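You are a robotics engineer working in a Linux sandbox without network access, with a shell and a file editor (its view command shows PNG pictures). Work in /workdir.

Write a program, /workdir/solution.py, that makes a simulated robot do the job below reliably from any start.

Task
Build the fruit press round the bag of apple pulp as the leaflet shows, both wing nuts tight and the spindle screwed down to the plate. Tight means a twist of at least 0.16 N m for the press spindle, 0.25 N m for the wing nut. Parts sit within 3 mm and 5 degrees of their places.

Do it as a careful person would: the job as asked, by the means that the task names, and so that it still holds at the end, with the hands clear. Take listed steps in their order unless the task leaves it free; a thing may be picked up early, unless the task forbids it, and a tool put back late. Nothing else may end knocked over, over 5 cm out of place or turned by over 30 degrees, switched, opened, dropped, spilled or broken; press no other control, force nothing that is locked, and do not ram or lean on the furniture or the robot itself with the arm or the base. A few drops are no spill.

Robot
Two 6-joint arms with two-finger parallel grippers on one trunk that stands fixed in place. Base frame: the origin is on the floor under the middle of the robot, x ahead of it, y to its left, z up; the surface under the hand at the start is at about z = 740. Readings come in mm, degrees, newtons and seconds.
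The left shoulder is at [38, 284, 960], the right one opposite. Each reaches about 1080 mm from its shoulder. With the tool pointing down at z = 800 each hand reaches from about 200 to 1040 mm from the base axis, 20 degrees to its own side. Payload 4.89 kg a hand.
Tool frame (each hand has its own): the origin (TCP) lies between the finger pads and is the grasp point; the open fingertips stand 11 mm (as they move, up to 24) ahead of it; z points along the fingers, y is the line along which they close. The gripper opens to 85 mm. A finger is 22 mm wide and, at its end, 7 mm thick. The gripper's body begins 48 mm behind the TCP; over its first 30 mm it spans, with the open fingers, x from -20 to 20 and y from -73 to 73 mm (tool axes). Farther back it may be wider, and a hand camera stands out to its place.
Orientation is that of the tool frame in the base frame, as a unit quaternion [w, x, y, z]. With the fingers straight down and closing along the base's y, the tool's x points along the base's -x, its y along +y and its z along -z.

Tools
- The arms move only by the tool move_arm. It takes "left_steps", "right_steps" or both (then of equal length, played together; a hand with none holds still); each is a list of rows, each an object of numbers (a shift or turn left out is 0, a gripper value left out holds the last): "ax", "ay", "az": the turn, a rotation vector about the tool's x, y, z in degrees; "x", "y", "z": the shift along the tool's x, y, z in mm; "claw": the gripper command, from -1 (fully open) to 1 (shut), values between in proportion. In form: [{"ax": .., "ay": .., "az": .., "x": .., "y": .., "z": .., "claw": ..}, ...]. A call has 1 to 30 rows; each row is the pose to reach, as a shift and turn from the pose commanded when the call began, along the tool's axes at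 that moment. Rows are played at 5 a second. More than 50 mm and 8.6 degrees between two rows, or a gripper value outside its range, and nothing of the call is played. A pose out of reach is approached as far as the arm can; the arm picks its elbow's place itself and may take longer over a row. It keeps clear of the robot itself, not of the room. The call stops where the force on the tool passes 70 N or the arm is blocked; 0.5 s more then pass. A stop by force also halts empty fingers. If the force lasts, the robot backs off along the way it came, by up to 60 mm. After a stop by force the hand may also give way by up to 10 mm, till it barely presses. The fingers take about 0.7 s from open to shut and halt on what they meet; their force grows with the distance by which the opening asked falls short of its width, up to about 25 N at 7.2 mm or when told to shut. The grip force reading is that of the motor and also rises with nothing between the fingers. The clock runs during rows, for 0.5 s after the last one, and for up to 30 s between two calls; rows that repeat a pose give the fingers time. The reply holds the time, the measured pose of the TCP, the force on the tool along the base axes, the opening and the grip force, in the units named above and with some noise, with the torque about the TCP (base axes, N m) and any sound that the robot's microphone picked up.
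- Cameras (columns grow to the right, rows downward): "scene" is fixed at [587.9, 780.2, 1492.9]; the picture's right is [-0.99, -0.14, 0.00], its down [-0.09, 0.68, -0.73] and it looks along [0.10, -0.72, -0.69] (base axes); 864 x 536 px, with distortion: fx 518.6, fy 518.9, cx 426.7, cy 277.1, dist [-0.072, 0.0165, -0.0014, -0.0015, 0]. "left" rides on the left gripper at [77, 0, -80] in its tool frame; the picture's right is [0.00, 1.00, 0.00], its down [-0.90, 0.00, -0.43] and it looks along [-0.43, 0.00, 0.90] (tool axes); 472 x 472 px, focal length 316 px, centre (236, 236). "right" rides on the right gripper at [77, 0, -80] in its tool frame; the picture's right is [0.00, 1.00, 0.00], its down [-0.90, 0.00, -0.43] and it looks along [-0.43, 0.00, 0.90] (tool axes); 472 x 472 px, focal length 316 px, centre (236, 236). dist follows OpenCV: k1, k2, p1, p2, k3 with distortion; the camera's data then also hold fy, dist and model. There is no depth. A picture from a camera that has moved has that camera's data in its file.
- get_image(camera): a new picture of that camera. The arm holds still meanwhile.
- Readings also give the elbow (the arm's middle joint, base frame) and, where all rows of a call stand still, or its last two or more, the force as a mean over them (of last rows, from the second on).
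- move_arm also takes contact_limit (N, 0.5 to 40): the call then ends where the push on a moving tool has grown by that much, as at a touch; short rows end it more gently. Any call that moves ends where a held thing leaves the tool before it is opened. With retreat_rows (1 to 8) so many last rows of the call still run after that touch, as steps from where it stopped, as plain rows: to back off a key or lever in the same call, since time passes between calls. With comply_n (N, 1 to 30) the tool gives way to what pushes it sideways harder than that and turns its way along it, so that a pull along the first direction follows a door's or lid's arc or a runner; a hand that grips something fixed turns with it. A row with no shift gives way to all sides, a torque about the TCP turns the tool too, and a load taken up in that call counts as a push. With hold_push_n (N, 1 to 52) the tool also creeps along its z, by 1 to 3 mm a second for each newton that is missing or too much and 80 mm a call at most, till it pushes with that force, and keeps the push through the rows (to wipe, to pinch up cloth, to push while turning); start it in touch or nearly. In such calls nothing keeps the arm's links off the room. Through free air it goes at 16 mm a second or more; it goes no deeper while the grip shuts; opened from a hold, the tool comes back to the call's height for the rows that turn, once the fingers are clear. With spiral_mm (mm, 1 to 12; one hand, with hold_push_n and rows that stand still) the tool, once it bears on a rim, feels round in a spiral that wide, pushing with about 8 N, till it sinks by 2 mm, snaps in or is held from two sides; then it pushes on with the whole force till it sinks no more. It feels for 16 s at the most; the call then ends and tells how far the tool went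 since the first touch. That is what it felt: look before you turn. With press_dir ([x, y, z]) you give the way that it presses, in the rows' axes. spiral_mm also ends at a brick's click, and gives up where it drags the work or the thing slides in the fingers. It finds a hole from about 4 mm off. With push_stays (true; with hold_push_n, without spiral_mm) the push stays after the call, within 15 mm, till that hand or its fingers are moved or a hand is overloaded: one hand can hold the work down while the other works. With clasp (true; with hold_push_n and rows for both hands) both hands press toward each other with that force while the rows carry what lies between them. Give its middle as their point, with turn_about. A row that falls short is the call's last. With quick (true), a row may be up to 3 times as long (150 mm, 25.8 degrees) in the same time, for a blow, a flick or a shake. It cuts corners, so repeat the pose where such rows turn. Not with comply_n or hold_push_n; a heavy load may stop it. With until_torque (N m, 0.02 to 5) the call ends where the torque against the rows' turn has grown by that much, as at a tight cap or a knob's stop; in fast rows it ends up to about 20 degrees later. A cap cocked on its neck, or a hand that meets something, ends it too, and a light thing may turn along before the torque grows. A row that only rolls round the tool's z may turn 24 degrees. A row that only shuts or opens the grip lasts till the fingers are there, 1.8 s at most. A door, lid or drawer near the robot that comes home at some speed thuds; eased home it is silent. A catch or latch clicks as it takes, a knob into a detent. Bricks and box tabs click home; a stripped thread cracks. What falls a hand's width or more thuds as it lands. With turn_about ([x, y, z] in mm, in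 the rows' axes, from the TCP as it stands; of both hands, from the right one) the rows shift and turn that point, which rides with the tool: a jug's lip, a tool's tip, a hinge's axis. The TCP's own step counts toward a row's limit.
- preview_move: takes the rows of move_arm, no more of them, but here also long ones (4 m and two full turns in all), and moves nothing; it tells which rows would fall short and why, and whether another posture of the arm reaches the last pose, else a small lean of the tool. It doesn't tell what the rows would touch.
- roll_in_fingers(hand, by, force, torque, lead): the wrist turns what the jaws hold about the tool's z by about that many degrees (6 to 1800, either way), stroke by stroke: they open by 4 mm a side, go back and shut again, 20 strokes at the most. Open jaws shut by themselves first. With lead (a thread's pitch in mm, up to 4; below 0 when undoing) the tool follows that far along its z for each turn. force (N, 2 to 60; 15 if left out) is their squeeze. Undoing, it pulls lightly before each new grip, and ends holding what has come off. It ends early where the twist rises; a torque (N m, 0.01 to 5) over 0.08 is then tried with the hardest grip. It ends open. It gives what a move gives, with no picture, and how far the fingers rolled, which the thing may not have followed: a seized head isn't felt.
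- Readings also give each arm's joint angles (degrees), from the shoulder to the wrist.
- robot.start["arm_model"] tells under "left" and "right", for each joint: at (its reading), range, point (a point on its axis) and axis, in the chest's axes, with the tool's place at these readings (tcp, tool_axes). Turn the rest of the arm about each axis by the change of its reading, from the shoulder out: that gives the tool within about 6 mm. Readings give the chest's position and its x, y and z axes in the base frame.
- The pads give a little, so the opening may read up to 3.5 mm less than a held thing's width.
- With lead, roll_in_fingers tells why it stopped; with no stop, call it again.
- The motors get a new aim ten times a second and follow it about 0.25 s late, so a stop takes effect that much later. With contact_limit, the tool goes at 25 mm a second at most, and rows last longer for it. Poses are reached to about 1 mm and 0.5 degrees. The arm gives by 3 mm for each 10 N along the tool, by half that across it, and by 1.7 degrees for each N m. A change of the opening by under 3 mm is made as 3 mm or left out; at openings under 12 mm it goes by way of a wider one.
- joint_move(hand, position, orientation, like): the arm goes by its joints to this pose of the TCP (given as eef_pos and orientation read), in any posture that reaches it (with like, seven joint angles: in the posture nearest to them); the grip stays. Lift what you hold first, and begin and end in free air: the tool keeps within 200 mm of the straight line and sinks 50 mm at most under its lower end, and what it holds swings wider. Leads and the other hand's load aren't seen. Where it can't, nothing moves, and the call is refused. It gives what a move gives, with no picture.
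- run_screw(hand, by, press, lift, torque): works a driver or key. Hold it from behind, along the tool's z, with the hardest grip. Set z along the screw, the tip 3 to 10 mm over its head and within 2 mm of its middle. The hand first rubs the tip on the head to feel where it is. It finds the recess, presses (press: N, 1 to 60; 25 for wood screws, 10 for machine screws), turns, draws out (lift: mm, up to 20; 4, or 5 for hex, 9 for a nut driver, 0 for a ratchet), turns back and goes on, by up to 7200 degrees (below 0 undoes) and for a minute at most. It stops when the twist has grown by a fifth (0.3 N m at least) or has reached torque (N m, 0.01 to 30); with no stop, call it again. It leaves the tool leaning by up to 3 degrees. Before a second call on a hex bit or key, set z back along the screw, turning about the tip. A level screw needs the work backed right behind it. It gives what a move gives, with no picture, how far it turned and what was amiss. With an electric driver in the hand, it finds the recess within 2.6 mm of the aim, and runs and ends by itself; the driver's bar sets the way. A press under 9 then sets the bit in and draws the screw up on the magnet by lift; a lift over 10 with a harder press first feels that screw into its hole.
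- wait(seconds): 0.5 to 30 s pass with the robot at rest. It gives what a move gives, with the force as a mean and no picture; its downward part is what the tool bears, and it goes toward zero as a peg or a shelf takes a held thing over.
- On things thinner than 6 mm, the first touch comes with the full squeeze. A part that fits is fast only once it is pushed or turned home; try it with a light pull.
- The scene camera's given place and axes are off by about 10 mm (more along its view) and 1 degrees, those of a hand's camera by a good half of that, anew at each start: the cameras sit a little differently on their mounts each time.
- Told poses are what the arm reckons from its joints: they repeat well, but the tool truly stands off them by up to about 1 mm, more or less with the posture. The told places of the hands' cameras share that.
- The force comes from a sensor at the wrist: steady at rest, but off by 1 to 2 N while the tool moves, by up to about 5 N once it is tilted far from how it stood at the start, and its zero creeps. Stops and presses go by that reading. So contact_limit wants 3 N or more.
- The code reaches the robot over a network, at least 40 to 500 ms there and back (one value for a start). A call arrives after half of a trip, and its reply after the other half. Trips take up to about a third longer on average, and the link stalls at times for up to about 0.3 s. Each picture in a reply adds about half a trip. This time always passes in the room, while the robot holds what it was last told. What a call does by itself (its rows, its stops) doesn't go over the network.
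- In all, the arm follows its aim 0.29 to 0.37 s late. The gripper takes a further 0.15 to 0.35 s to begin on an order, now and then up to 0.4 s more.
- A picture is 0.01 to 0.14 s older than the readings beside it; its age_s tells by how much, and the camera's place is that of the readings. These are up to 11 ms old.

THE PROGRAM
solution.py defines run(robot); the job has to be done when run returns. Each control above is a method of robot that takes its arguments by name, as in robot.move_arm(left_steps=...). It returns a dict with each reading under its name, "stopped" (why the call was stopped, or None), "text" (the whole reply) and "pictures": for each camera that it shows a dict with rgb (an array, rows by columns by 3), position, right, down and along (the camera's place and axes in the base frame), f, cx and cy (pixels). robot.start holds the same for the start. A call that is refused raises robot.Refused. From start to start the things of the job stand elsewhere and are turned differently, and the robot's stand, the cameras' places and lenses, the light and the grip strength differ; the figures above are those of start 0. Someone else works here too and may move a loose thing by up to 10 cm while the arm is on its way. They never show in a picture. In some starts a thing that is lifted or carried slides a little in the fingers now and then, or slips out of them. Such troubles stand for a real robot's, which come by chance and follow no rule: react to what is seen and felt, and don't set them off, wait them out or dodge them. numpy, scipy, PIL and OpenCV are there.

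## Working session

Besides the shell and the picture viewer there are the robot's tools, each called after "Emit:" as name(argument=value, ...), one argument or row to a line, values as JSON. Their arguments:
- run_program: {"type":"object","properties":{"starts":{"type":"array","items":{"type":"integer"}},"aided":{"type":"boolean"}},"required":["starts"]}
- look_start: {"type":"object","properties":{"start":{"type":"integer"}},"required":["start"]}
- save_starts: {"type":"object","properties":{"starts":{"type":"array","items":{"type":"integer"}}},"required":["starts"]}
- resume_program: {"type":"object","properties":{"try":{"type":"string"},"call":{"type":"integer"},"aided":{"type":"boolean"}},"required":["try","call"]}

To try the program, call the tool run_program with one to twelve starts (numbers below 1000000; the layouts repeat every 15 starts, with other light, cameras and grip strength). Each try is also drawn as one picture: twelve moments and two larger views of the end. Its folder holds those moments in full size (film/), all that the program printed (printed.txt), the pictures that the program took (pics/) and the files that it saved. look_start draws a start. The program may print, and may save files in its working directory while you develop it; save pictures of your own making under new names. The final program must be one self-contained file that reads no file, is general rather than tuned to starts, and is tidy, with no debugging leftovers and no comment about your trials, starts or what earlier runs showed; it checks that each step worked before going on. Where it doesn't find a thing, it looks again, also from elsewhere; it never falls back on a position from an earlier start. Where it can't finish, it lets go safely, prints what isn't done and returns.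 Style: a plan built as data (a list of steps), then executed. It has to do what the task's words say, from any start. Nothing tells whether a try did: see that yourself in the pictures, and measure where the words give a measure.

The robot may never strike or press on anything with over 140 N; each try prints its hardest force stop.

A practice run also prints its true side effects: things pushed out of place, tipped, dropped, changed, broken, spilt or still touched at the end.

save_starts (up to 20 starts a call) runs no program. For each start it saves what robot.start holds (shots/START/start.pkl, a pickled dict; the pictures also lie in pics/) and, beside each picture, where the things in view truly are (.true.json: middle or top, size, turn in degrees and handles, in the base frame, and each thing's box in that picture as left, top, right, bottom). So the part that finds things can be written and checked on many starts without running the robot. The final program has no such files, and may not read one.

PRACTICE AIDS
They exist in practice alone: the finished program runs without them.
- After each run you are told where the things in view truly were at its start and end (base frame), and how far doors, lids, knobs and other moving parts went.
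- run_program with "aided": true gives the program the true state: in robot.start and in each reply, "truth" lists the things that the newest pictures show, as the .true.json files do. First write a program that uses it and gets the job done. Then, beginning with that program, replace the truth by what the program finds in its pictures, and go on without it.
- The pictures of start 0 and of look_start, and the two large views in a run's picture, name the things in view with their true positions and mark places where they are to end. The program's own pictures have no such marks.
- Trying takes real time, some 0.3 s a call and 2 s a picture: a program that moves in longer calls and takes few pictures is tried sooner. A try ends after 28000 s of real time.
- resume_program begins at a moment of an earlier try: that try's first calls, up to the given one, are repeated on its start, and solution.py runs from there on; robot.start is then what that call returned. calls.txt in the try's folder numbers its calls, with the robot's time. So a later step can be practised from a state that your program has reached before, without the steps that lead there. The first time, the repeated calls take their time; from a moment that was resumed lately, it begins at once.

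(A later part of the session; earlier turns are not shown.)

Emit:
run_program(
  starts=[0,15],
  aided=true,
)

```text
start 0: the program ran to its end; ended at 418 s after 198 calls; force stops 0; side effects: none; picture: runs/011_start0/film.png
truly, at the start (base frame, mm): press pan middle [783.0, 2.0, 834.0], turned -178.0 degrees; stave middle [831.0, 481.0, 786.0], turned 10.0 degrees; stave middle [647.0, 142.0, 786.0], turned -74.0 degrees; stave middle [641.0, 382.0, 786.0], turned 175.0 degrees; stave middle [751.0, 185.0, 786.0], turned -105.0 degrees; stave middle [635.0, 237.0, 786.0], turned 90.0 degrees; stave middle [709.0, 173.0, 786.0], turned 84.0 degrees; stave middle [694.0, 128.0, 786.0], turned 7.0 degrees; stave middle [915.0, 207.0, 786.0], turned 39.0 degrees; muslin pulp bag middle [807.0, -190.0, 778.0], turned 6.0 degrees; steel hoop middle [879.0, 360.0, 748.0], turned -180.0 degrees; pressing plate middle [1007.0, -170.0, 762.0], turned -87.0 degrees; cross beam middle [673.0, -303.0, 751.0], turned 106.0 degrees; wing nut middle [920.0, -219.0, 750.0], turned -73.0 degrees; wing nut middle [942.0, -5.0, 750.0], turned 121.0 degrees; press spindle middle [921.0, -323.0, 794.0], turned -105.0 degrees
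truly, at the end (base frame, mm): press pan middle [734.0, -10.0, 834.0], turned -178.0 degrees; stave middle [713.0, 27.0, 836.0], turned 24.0 degrees; stave middle [784.0, -40.0, 836.0], turned 69.0 degrees; stave middle [753.0, 29.0, 836.0], turned 159.0 degrees; stave middle [687.0, -43.0, 836.0], turned 114.0 degrees; stave middle [783.0, 1.0, 836.0], turned 114.0 degrees; stave middle [716.0, -69.0, 836.0], turned -21.0 degrees; stave middle [756.0, -70.0, 836.0], turned 24.0 degrees; muslin pulp bag middle [734.0, -21.0, 823.0], turned 2.0 degrees; steel hoop middle [736.0, -20.0, 877.0], turned -180.0 degrees; pressing plate middle [737.0, -21.0, 878.0], turned -47.0 degrees; cross beam middle [673.0, -303.0, 751.0], turned 106.0 degrees; wing nut middle [920.0, -219.0, 750.0], turned -73.0 degrees; wing nut middle [942.0, -5.0, 750.0], turned 121.0 degrees; press spindle middle [921.0, -323.0, 794.0], turned -105.0 degrees; saucer middle [807.0, -190.0, 751.0], turned -84.0 degrees

start 15: the program ran to its end; ended at 156 s after 75 calls; force stops 0; side effects: fp nut is still touched; picture: runs/011_start15/film.png
truly, at the start (base frame, mm): press pan middle [783.0, 2.0, 834.0], turned -178.0 degrees; stave middle [831.0, 481.0, 786.0], turned 10.0 degrees; stave middle [647.0, 142.0, 786.0], turned -74.0 degrees; stave middle [641.0, 382.0, 786.0], turned 175.0 degrees; stave middle [751.0, 185.0, 786.0], turned -105.0 degrees; stave middle [635.0, 237.0, 786.0], turned 90.0 degrees; stave middle [709.0, 173.0, 786.0], turned 84.0 degrees; stave middle [694.0, 128.0, 786.0], turned 7.0 degrees; stave middle [915.0, 207.0, 786.0], turned 39.0 degrees; muslin pulp bag middle [807.0, -190.0, 778.0], turned 6.0 degrees; steel hoop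 middle [879.0, 360.0, 748.0], turned -180.0 degrees; pressing plate middle [1007.0, -170.0, 762.0], turned -87.0 degrees; cross beam middle [673.0, -303.0, 751.0], turned 106.0 degrees; wing nut middle [920.0, -219.0, 750.0], turned -73.0 degrees; wing nut middle [942.0, -5.0, 750.0], turned 121.0 degrees; press spindle middle [921.0, -323.0, 794.0], turned -105.0 degrees
truly, at the end (base frame, mm): press pan middle [734.0, -10.0, 834.0], turned -178.0 degrees; stave middle [831.0, 481.0, 786.0], turned 10.0 degrees; stave middle [647.0, 142.0, 786.0], turned -74.0 degrees; stave middle [641.0, 382.0, 786.0], turned 175.0 degrees; stave middle [751.0, 185.0, 786.0], turned -105.0 degrees; stave middle [635.0, 237.0, 786.0], turned 90.0 degrees; stave middle [709.0, 173.0, 786.0], turned 84.0 degrees; stave middle [694.0, 128.0, 786.0], turned 7.0 degrees; stave middle [915.0, 207.0, 786.0], turned 39.0 degrees; muslin pulp bag middle [734.0, -21.0, 823.0], turned 2.0 degrees; steel hoop middle [879.0, 360.0, 748.0], turned -180.0 degrees; pressing plate middle [734.0, -20.0, 878.0], turned -47.0 degrees; cross beam middle [734.0, -20.0, 916.0], turned -179.0 degrees; wing nut middle [634.0, -23.0, 938.0], turned 119.0 degrees; wing nut middle [942.0, -5.0, 750.0], turned 121.0 degrees; press spindle middle [921.0, -323.0, 794.0], turned -105.0 degrees
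```

```bash
cd /workdir; cut -c1-170 runs/011*/log.txt | grep -v settle | grep -v "'stave', 'centre'"
```

```text
down t 11.4 [735.0, -29.1, 817.6] F [0.3, 0.0, 0.4] M [0.0, 0.06, 0.04] w 22.0 
pinched t 13.0 [734.5, -29.3, 816.6] F [-1.21, -0.69, 0.52] M [0.06, 0.03, -0.06] w 15.5 
dragged t 16.7 [684.4, -39.7, 816.1] F [13.2, 2.1, -0.2] M [-0.06, -0.17, -0.27] w 15.5 
dragged t 17.9 [684.4, -39.7, 816.1] F [14.03, 2.06, -0.2] M [-0.01, -0.17, -0.24] w 15.5 
released t 19.8 [684.5, -39.7, 816.1] F [0.63, 0.51, -0.25] M [-0.04, 0.12, 0.0] w 21.5 
pan [734.58, -20.9, 740.23] -178.43723278225968 1.0
bag down t 48.9 [734.4, -20.9, 841.8] F [-0.2, 0.1, -1.6] M [0.0, -0.03, 0.01] w 57.2 STOP
pan [735.4, -21.13, 740.29] -178.51819246038713 0.972972972972973
stave down (0, 0) t 84.6 [686.7, -42.1, 883.9] F [0.0, -0.3, 0.3] M [0.07, 0.01, 0.01] w 10.0 STOP
stave down (0, 0) t 117.0 [715.4, -70.4, 897.7] F [-0.8, 0.5, -0.2] M [0.0, 0.05, -0.02] w 10.0 STOP
   TEXT the left tool went since the first touch: [0.4, -2.0, -3.3]
spiral t 135.5 [716.1, -72.8, 880.9] F [-1.06, 0.72, 7.09] M [0.16, -0.28, 0.05] w 10.0 
stave down (1, 0) t 161.6 [756.0, -70.1, 883.8] F [-0.4, 0.1, 2.7] M [0.04, 0.02, 0.02] w 10.0 
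stave down (0, 1) t 191.9 [784.3, -39.5, 883.8] F [-0.1, -0.3, -0.1] M [0.05, -0.01, 0.01] w 10.0 STOP
stave down (1.5, 1.5) t 222.1 [783.8, 1.8, 897.7] F [0.2, -0.6, -0.2] M [-0.03, 0.06, 0.02] w 10.0 STOP
   TEXT the left tool went since the first touch: [-5.3, -2.4, -2.9]
spiral t 240.8 [779.0, -0.8, 881.2] F [-1.7, -0.68, 7.16] M [-0.05, -0.61, -0.03] w 10.5 
stave down (2.5, 0) t 270.6 [753.0, 29.1, 883.8] F [0.4, 0.2, 0.7] M [-0.06, -0.09, -0.01] w 10.0 STOP
stave down (0, 2.5) t 298.0 [713.5, 28.5, 897.0] F [0.4, -0.3, -0.3] M [-0.06, -0.03, -0.02] w 10.0 STOP
   TEXT the left tool went since the first touch: [-2.7, -2.7, -3.5]
spiral t 316.5 [710.4, 26.3, 880.2] F [0.27, -0.56, 7.22] M [0.12, -0.24, -0.01] w 10.0 
stave down (0, 0) t 346.0 [685.4, -2.3, 883.8] F [-0.1, 0.0, 2.8] M [-0.07, 0.03, 0.01] w 10.0 
hoop t 362.5 [879.3, 413.7, 769.6] F [0.07, -0.1, 0.06] M [-0.09, 0.1, 0.04] w 21.2 
hoop up t 366.6 [878.7, 413.5, 970.1] F [0.02, 0.56, -2.81] M [0.05, 0.01, -0.02] w 20.8 
hoop down t 380.6 [736.1, 33.1, 900.7] F [0.1, 0.0, -1.4] M [0.0, 0.02, 0.03] w 20.8 STOP
   TRUTH {'name': 'steel hoop', 'centre': [736.0, -20.0, 877.0], 'yaw': -180.0, 'tilt': 0, 'foot_top_z': [869.0, 885.0]}
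plate t 399.5 [1007.3, -170.8, 787.8] F [0.33, 0.7, -0.32] M [-0.06, 0.15, 0.02] w 29.5 
plate up t 404.9 [916.9, -170.4, 987.1] F [0.7, 0.12, -2.58] M [0.0, 0.07, 0.01] w 29.5 
plate down t 414.3 [737.2, -20.7, 903.8] F [0.8, -0.5, 1.2] M [-0.02, 0.14, 0.1] w 29.5 STOP
   TRUTH {'name': 'pressing plate', 'centre': [737.0, -21.0, 878.0], 'yaw': -47.0, 'tilt': 0, 'foot_top_z': [856.0, 899.0]}
down t 12.0 [735.5, -29.5, 817.5] F [0.6, -0.6, 0.8] M [0.09, 0.08, 0.02] w 22.1 
pinched t 13.6 [735.0, -30.0, 817.4] F [-1.53, -1.01, 0.71] M [0.06, -0.09, 0.02] w 15.5 
dragged t 17.4 [684.8, -40.3, 816.7] F [13.1, 2.7, 0.8] M [0.03, -0.1, -0.09] w 15.5 
dragged t 18.8 [684.8, -40.3, 816.7] F [13.23, 2.75, 0.55] M [0.04, -0.2, -0.13] w 15.5 
released t 20.8 [684.9, -40.3, 816.8] F [0.23, -0.33, 0.51] M [0.1, 0.06, 0.01] w 21.6 
pan [734.23, -20.68, 740.8] -178.41972975987363 0.9837837837837838
bag down t 51.5 [735.0, -20.7, 842.5] F [0.2, -0.6, -0.9] M [0.08, 0.01, 0.02] w 57.1 STOP
plate t 63.8 [1006.1, -170.7, 785.2] F [-0.46, -0.13, 0.97] M [0.04, -0.05, 0.0] w 29.6 
plate up t 70.0 [916.3, -170.8, 985.1] F [0.34, -0.09, -2.23] M [0.09, 0.01, 0.01] w 29.6 
plate down t 79.8 [734.3, -20.7, 901.2] F [-0.2, -1.0, 0.6] M [0.09, -0.03, 0.03] w 29.6 STOP
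   TRUTH {'name': 'pressing plate', 'centre': [735.0, -20.0, 878.0], 'yaw': -47.0, 'tilt': 0, 'foot_top_z': [856.0, 899.0]}
beam t 94.2 [673.0, -303.4, 766.7] F [0.08, -0.08, 0.96] M [0.01, -0.01, 0.0] w 35.9 
beam up t 99.3 [672.9, -303.7, 1006.8] F [-0.22, -0.19, -2.97] M [0.03, -0.02, 0.01] w 35.9 
beam down t 113.2 [734.2, -20.2, 931.5] F [0.1, 0.7, -1.6] M [-0.1, 0.03, 0.01] w 35.9 STOP
   TRUTH {'name': 'cross beam', 'centre': [734.0, -20.0, 916.0], 'yaw': -179.0, 'tilt': 0, 'foot_top_z': [905.0, 927.0]}
nut t 134.5 [919.6, -218.9, 767.1] F [-0.33, -0.5, 0.86] M [0.03, -0.04, 0.0] w 16.4 
nut down t 155.0 [634.2, -23.4, 956.1] F [0.3, 0.4, 0.9] M [-0.04, 0.04, 0.02] w 16.4 STOP
   TRUTH {'name': 'wing nut', 'centre': [634.0, -23.0, 938.0], 'yaw': 119.0, 'tilt': 0, 'foot_top_z': [928.0, 948.0]}
```

```bash
cd /workdir; ls dev runs; wc -l dev/*.py
```

```text
dev:
e1.py
e2.py
e3.py
e4.py
e5.py
e6.py
e7.py
fing.py
fit0.py
geo.py
lib0.py
meas.py
mont.py
p1_base.py
p2_edges.py
x_arm.py
x_vis.py

runs:
002_start2
003_start0
004_start0
005_start0
006_start10
007_start0
008_start0
009_start0
010_start0
010_start15
011_start0
011_start15
   25 dev/e1.py
   29 dev/e2.py
   17 dev/e3.py
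   13 dev/e4.py
    8 dev/e5.py
   25 dev/e6.py
   54 dev/e7.py
   71 dev/fing.py
   51 dev/fit0.py
   17 dev/geo.py
   73 dev/lib0.py
   15 dev/meas.py
   17 dev/mont.py
  154 dev/p1_base.py
  199 dev/p2_edges.py
   52 dev/x_arm.py
    5 dev/x_vis.py
  825 total
```

```bash
cd /workdir; cat dev/p1_base.py; cat dev/p2_edges.py
```

```text
"""Builds the fruit press: pan, bag, eight staves, hoop, plate, beam, two wing nuts, spindle.

Units are mm, degrees, N and N m; poses are 4 x 4 matrices in the robot's base frame.
"""
import itertools
from dataclasses import dataclass, field

import cv2
import numpy as np
from scipy import ndimage
from scipy.optimize import least_squares
from scipy.spatial import cKDTree
from scipy.spatial.transform import Rotation

TABLE = 740.0
HANDS = ("left", "right")
X, Y, Z = np.eye(3)


class Trouble(Exception):
    """A step did not go as planned."""


# ---------------------------------------------------------------- geometry

def turn(vector):
    """The pose that turns by a rotation vector in degrees."""
    pose = np.eye(4)
    angle = float(np.linalg.norm(vector))
    if angle > 1e-9:
        pose[:3, :3] = cv2.Rodrigues(np.radians(np.asarray(vector, float)))[0]
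    return pose


def shift(x=0.0, y=0.0, z=0.0):
    pose = np.eye(4)
    pose[:3, 3] = x, y, z
    return pose


def stand(x, y, z, yaw=0.0):
    """An upright pose."""
    return shift(x, y, z) @ turn(Z * yaw)


def inverse(pose):
    back = np.eye(4)
    back[:3, :3] = pose[:3, :3].T
    back[:3, 3] = -pose[:3, :3].T @ pose[:3, 3]
    return back


def carry(pose, points):
    return np.asarray(points, float) @ pose[:3, :3].T + pose[:3, 3]


def rotvec(pose):
    return np.degrees(Rotation.from_matrix(pose[:3, :3]).as_rotvec())


def heading(degrees):
    angle = np.radians(degrees)
    return np.stack([np.cos(angle), np.sin(angle), 0 * angle], -1)


def yaw_of(pose):
    return float(np.degrees(np.arctan2(pose[1, 0], pose[0, 0])))


def lean_of(pose):
    return float(np.degrees(np.arccos(np.clip(pose[2, 2], -1, 1))))


def wrap(angle, period=360.0):
    return (angle + period / 2) % period - period / 2


def norm(vectors):
    return np.linalg.norm(vectors, axis=-1)


def unit(vectors):
    return vectors / np.maximum(norm(vectors), 1e-9)[..., None]


def gap(a, b):
    """Distance and angle between two poses."""
    cosine = (np.trace(a[:3, :3].T @ b[:3, :3]) - 1) / 2
    return float(norm(a[:3, 3] - b[:3, 3])), float(np.degrees(np.arccos(np.clip(cosine, -1, 1))))


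def between(a, b, step, angle_step=7.0):
    """Poses on the straight way from a to b, without a."""
    distance, angle = gap(a, b)
    count = max(1, int(np.ceil(max(distance / step, angle / angle_step))))
    swing = rotvec(inverse(a) @ b)
    return [shift(*(b[:3, 3] - a[:3, 3]) * k / count) @ a @ turn(swing * k / count) for k in range(1, count + 1)]


def pointing(yaw=0.0, tilt=0.0, roll=0.0):
    """The tool pointing down, its camera behind the heading `yaw`; `tilt` swings the fingers ahead."""
    return turn(Z * yaw) @ turn(-Y * tilt) @ turn(X * roll) @ np.diag([-1.0, 1.0, -1.0, 1.0])


# ---------------------------------------------------------------- kinematics

ARM_FOOT = np.array([60.0, 420.0, 960.0])
UPPER_ARM, FOREARM, WRIST_SIDE, WRIST_AHEAD, TOOL_LENGTH = 425.0, 392.0, 134.0, 100.0, 242.0
MAX_STRETCH = 809.0
MAX_ROLL = 168.0
MIRROR = {"left": np.eye(4), "right": np.diag([1.0, -1.0, 1.0, 1.0])}


def solve_arm(hand, pose):
    """Joint angles for a tool pose, and the stretch from shoulder to wrist that it takes."""
    pose = MIRROR[hand] @ pose @ MIRROR[hand]
    (xx, _, zx, px), (xy, _, zy, py), (xz, _, zz, pz) = pose[:3].tolist()
    wx, wy, wz = px - TOOL_LENGTH * zx - ARM_FOOT[0], py - TOOL_LENGTH * zy - ARM_FOOT[1], pz - TOOL_LENGTH * zz - ARM_FOOT[2]
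    swing = np.arctan2(wy, wx) + np.arcsin(min(1.0, WRIST_SIDE / np.hypot(wx, wy)))
    c, s = np.cos(swing), np.sin(swing)
    z_out, z_side, x_out, x_side = zx * c + zy * s, zy * c - zx * s, xx * c + xy * s, xy * c - xx * s
    pitch = np.arctan2(-z_out, -zz)
    a_out, a_up = np.cos(pitch), -np.sin(pitch)
    out, up = wx * c + wy * s - WRIST_AHEAD * a_out, wz - WRIST_AHEAD * a_up
    stretch = np.hypot(out, up)
    elbow = np.arccos(max(-1.0, min(1.0, (stretch ** 2 - UPPER_ARM ** 2 - FOREARM ** 2) / (2 * UPPER_ARM * FOREARM))))
    shoulder = np.arctan2(out, up) - np.arctan2(FOREARM * np.sin(elbow), UPPER_ARM + FOREARM * np.cos(elbow))
    across = -a_up * z_side * x_out + (a_up * z_out - a_out * zz) * x_side + a_out * z_side * xz
    roll = np.arctan2(-across, -(x_out * a_out + xz * a_up))
    return np.degrees([-swing, shoulder, elbow, shoulder + elbow - pitch, np.arccos(max(-1.0, min(1.0, -z_side))), roll]), stretch


def joints_for(hand, pose):
    """Joint angles for a tool pose, or None where it is out of reach."""
    joints, stretch = solve_arm(hand, pose)
    fine = 260 < stretch <= MAX_STRETCH and abs(joints[5]) <= MAX_ROLL and 25 < joints[4] < 155 and joints[3] < 260
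    return joints if fine else None


def arm_shape(hand, joints):
    """The tool pose for these joint angles, and the arm's corners from the shoulder to the wrist."""
    swing, shoulder, elbow, wrist, side, roll = np.radians(joints)
    out, left = np.array([np.cos(swing), -np.sin(swing), 0]), np.array([np.sin(swing), np.cos(swing), 0])
    bend = ARM_FOOT + UPPER_ARM * (np.sin(shoulder) * out + np.cos(shoulder) * Z) - 7 * left
    first = bend + FOREARM * (np.sin(shoulder + elbow) * out + np.cos(shoulder + elbow) * Z)
    second = first - (WRIST_SIDE - 7) * left
    pitch = shoulder + elbow - wrist
    ahead, down = np.cos(pitch) * out - np.sin(pitch) * Z, -np.sin(pitch) * out - np.cos(pitch) * Z
    third = second + WRIST_AHEAD * ahead
    z = np.sin(side) * down - np.cos(side) * left
    x = -np.cos(roll) * ahead - np.sin(roll) * (np.sin(side) * left + np.cos(side) * down)
    pose = np.eye(4)
    pose[:3] = np.stack([x, np.cross(z, x), z, third + TOOL_LENGTH * z], 1)
    return MIRROR[hand] @ pose @ MIRROR[hand], carry(MIRROR[hand], [bend, first, second, third])


# ---------------------------------------------------------------- pictures and edge fitting

CAMERA_MOUNT = shift(77, 0, -80) @ turn(-Y * 25.5) @ turn(Z * 90)


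def sample(image, uv):
    """Bilinear values of an image at pixel positions (the first pixel's middle is 0.5, 0.5)."""
    uv = np.clip(np.nan_to_num(np.asarray(uv, np.float32)), -50, 4000) - 0.5
    flat = uv.reshape(-1, 2)
    rows = -(-len(flat) // 512)
    grid = np.zeros((max(rows, 1) * 512, 2), np.float32)
    grid[:len(flat)] = flat
    values = cv2.remap(image, grid.reshape(-1, 512, 2), None, cv2.INTER_LINEAR, borderMode=cv2.BORDER_REPLICATE)
    return values.reshape(-1, *image.shape[2:])[:len(flat)].reshape(*uv.shape[:-1], *image.shape[2:])


class Picture:
    """One hand camera picture with the camera's pose."""

    def __init__(self, rgb, pose, focal, centre):
        self.rgb = np.asarray(rgb, np.float32)
        self.grey = self.rgb.mean(2)
        self.pose, self.focal, self.centre = pose, focal, np.asarray(centre, float)
        self.clear = np.ones(self.grey.shape, np.float32)

    @property
    def eye(self):
        return self.pose[:3, 3]

    def project(self, points):
        local = (np.asarray(points, float) - self.eye) @ self.pose[:3, :3]
        return self.centre + self.focal * local[..., :2] / np.maximum(local[..., 2:], 1e-3)

    def rays(self, uv):
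        flat = (np.asarray(uv, float) - self.centre) / self.focal
        return unit(np.concatenate([flat, np.ones_like(flat[..., :1])], -1) @ self.pose[:3, :3].T)

    def on_level(self, uv, height):
        rays = self.rays(uv)
        return self.eye + rays * (height - self.eye[2]) / np.minimum(rays[..., 2:], -1e-3)

    def shows(self, uv):
        """Which pixel positions lie in the picture and off the gripper."""
        inside = ((uv > 3) & (uv < np.array(self.grey.shape[::-1]) - 3)).all(-1)
        return inside & (sample(self.clear, uv) > 0.5)


ANY, BRIGHT, DARK, WARM, RIDGE = range(5)


class Edges:
    """Sample points on a model's edges: place, direction, the way out, and what the inner side looks like."""

    def __init__(self):
        self.points, self.along, self.out = np.zeros((3, 0, 3))
        self.kind = np.zeros(0, int)

    def add(self, points, along, out, kind, keep=True):
        points = np.atleast_2d(points)
        keep = np.broadcast_to(keep, len(points))
        self.points = np.vstack([self.points, points[keep]])
        self.along = np.vstack([self.along, np.broadcast_to(along, points.shape)[keep]])
        self.out = np.vstack([self.out, np.broadcast_to(out, points.shape)[keep]])
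        self.kind = np.r_[self.kind, np.broadcast_to(kind, len(points))[keep]]

    def line(self, a, b, count, out, kind):
        self.add(np.linspace(a, b, count), unit(np.subtract(b, a, dtype=float)), out, kind)

    def ring(self, centre, radius, count, kind, keep=None):
        """A level circle; `keep` picks points from their places and outward directions."""
        out = heading(np.arange(count) * 360.0 / count)
        points = np.asarray(centre, float) + radius * out
        self.add(points, np.cross(Z, out), out, kind, True if keep is None else keep(points, out))


def match_edges(picture, edges, pose, reach):
    """For each model point the nearest fitting picture edge: its pixel, the normal, and whether one was found."""
    points = carry(pose, edges.points)
    uv = picture.project(points)
    along = unit(picture.project(points + 0.1 * edges.along @ pose[:3, :3].T) - uv)
    normal = np.stack([-along[:, 1], along[:, 0]], 1)
    outward = ((picture.project(points + 0.1 * edges.out @ pose[:3, :3].T) - uv) * normal).sum(1)
    normal *= np.where(outward < 0, -1, 1)[:, None]
    steps = np.arange(-reach - 3.5, reach + 3.51, 0.25)
    across = uv[:, None] + normal[:, None] * steps[:, None]
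    profile = np.mean([sample(picture.rgb, across + along[:, None] * k) for k in (-1, 0, 1)], 0)
    slope = ndimage.gaussian_filter1d(profile, 3, axis=1, order=1) * 4
    crest = ndimage.gaussian_filter1d(profile[..., :2].mean(2), 4, axis=1, order=2) * -16
    answers = [norm(slope) / np.sqrt(3), -slope.mean(2), slope.mean(2), slope[..., 1] - slope[..., 0], crest]
    answer = np.choose(edges.kind[:, None], answers)
    peak = np.zeros(answer.shape, bool)
    peak[:, 1:-1] = (answer[:, 1:-1] >= answer[:, :-2]) & (answer[:, 1:-1] > answer[:, 2:]) & (answer[:, 1:-1] > 2.5)
    merit = np.where(peak & (abs(steps) <= reach), np.sqrt(abs(answer)) * np.exp(-0.5 * (steps / reach) ** 2), 0)
    best, row = np.clip(merit.argmax(1), 1, len(steps) - 2), np.arange(len(uv))
    before, at, after = answer[row, best - 1], answer[row, best], answer[row, best + 1]
    offset = steps[best] + 0.25 * np.clip(0.5 * (before - after) / np.minimum(before - 2 * at + after, -1e-6), -1, 1)
    shown = picture.shows(uv) & picture.shows(uv + 2 * normal) & picture.shows(uv - 2 * normal)
    return uv + normal * offset[:, None], normal, shown & (merit.max(1) > 0), shown


LEVEL = (5.0, 5.0, 0.0, 0.0, 0.0, 10.0)
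LEVEL_ROUND = (5.0, 5.0, 0.0, 0.0, 0.0, 0.0)


def nudge(pose, change):
    return pose @ shift(*change[:3]) @ turn(change[3:])


def fit_edges(pictures, model, pose, freedom=LEVEL, reaches=(4, 3, 2, 1.5)):
    """Move a model till its edges lie on the pictures' edges.

    `model` gives the edges for an eye in the model's frame; `freedom` is how far each of the six
    coordinates may be expected to be off. Returns the pose and the share of the edges that was found.
    """
    freedom = np.array(freedom, float)
    free = np.flatnonzero(freedom)
    change = np.zeros(6)
    share = 0.0
    for reach in reaches:
        here = nudge(pose, change)
        found, shown = [], 0
        for picture in pictures:
            edges = model(carry(inverse(here), picture.eye))
            if len(edges.points):
                uv, normal, hit, seen = match_edges(picture, edges, here, reach)
                found.append((picture, edges.points[hit], uv[hit], normal[hit]))
                shown += seen.sum()
        if sum(len(entry[1]) for entry in found) < 8:
            return here, 0.0

        def misses(values):
            moved = nudge(pose, values)
            return np.concatenate([((p.project(carry(moved, points)) - uv) * normal).sum(1) for p, points, uv, normal in found])

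        for _ in range(4):
            miss = misses(change)
            slopes = np.stack([(misses(change + 0.01 * np.eye(6)[k]) - miss) / 0.01 for k in free], 1)
            weight = 1 / (1 + (miss / (0.25 * reach)) ** 2)
            stiffness = slopes.T @ (slopes * weight[:, None]) + np.diag(1 / freedom[free] ** 2)
            change[free] -= np.linalg.solve(stiffness, slopes.T @ (miss * weight) + change[free] / freedom[free] ** 2)
        share = float((abs(misses(change)) < 0.8).sum() / max(shown, 1))
    return nudge(pose, change), share


def pad_edges(_eye):
    """The edges of the two open finger pads in the tool frame."""
    edges = Edges()
    for side in (-1, 1):
        face = side * 42.6
        edges.line([-11, face, -24.2], [-11, face, 4], 24, -side * Y, DARK)
        edges.line([-5, face, 11], [7, face, 11], 8, Z, DARK)
        edges.line([11, face + side * 1.37, -24.2], [11, face + side * 1.37, 6], 20, side * Y, DARK)
        edges.line([11, face + side * 6.52, -24.2], [11, face + side * 6.52, -8], 12, -side * Y, DARK)
        edges.line([-11, face + side * 0.4, -26.24], [-11, face + side * 1.2, -26.24], 2, -Z, DARK)
    return edges


def find_mount(shots):
    """The camera's true pose on the tool, from where the open pads stand in its pictures."""
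    picture = Picture(np.median([shot["rgb"] for shot in shots], 0), CAMERA_MOUNT, shots[0]["f"], (shots[0]["cx"], shots[0]["cy"]))
    span = 36
    grey = np.pad(cv2.GaussianBlur(np.minimum(picture.grey, 110), (0, 0), 1.2), 2 * span, mode="edge")
    edges = pad_edges(None)
    guesses = []
    for depth, roll in itertools.product(range(-16, 17, 2), (-1.2, 0, 1.2)):
        picture.pose = nudge(CAMERA_MOUNT, [0, 0, depth, 0, 0, roll])
        uv = picture.project(edges.points)
        out = unit(picture.project(edges.points + 0.1 * edges.out) - uv)
        score = 0
        for sign in (1, -1):
            for u, v in np.round(uv + 2.5 * sign * out + span).astype(int):
                score = score + sign * grey[v:v + 2 * span + 1, u:u + 2 * span + 1]
        down, right = np.array(np.unravel_index(score.argmax(), score.shape)) - span
        guesses.append((score.max(), [-0.32 * right, -0.32 * down, depth, 0, 0, roll]))
    picture.pose = nudge(CAMERA_MOUNT, max(guesses)[1])
    tool, share = fit_edges([picture], pad_edges, np.eye(4), (8, 8, 8, 3, 3, 3), (5, 4, 3, 2, 1.5, 1.2))
    return inverse(tool) @ picture.pose, share


SOCKET_RADIUS, SOCKET_TOP, PAN_FLOOR, PAN_RADIUS = 53.0, 65.1, 50.0, 85.3


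def socket_pose(pan, number):
    """Where a stave's foot stands in this socket: x along its width, y across it."""
    return pan @ turn(Z * (22.5 + 45 * number)) @ shift(SOCKET_RADIUS, 0, PAN_FLOOR) @ turn(Z * 90)


def pan_edges(eye):
    edges = Edges()
    for number in range(8):
        mouth = socket_pose(np.eye(4), number) @ shift(z=SOCKET_TOP - PAN_FLOOR)
        for side in (-1, 1):
            edges.line(*carry(mouth, [[-12.5, side * 6.5, 0], [12.5, side * 6.5, 0]]), 6, mouth[:3, 1], RIDGE)
            edges.line(*carry(mouth, [[side * 16.6, -2.3, 0], [side * 16.6, 2.3, 0]]), 2, mouth[:3, 0], RIDGE)
    edges.ring([0, 0, 61.5], PAN_RADIUS, 72, WARM,
               lambda points, out: (((points - eye) * out).sum(1) > 0) & (abs(out[:, 1]) > 0.24) & (out[:, 1] > -0.97))
    return edges
```

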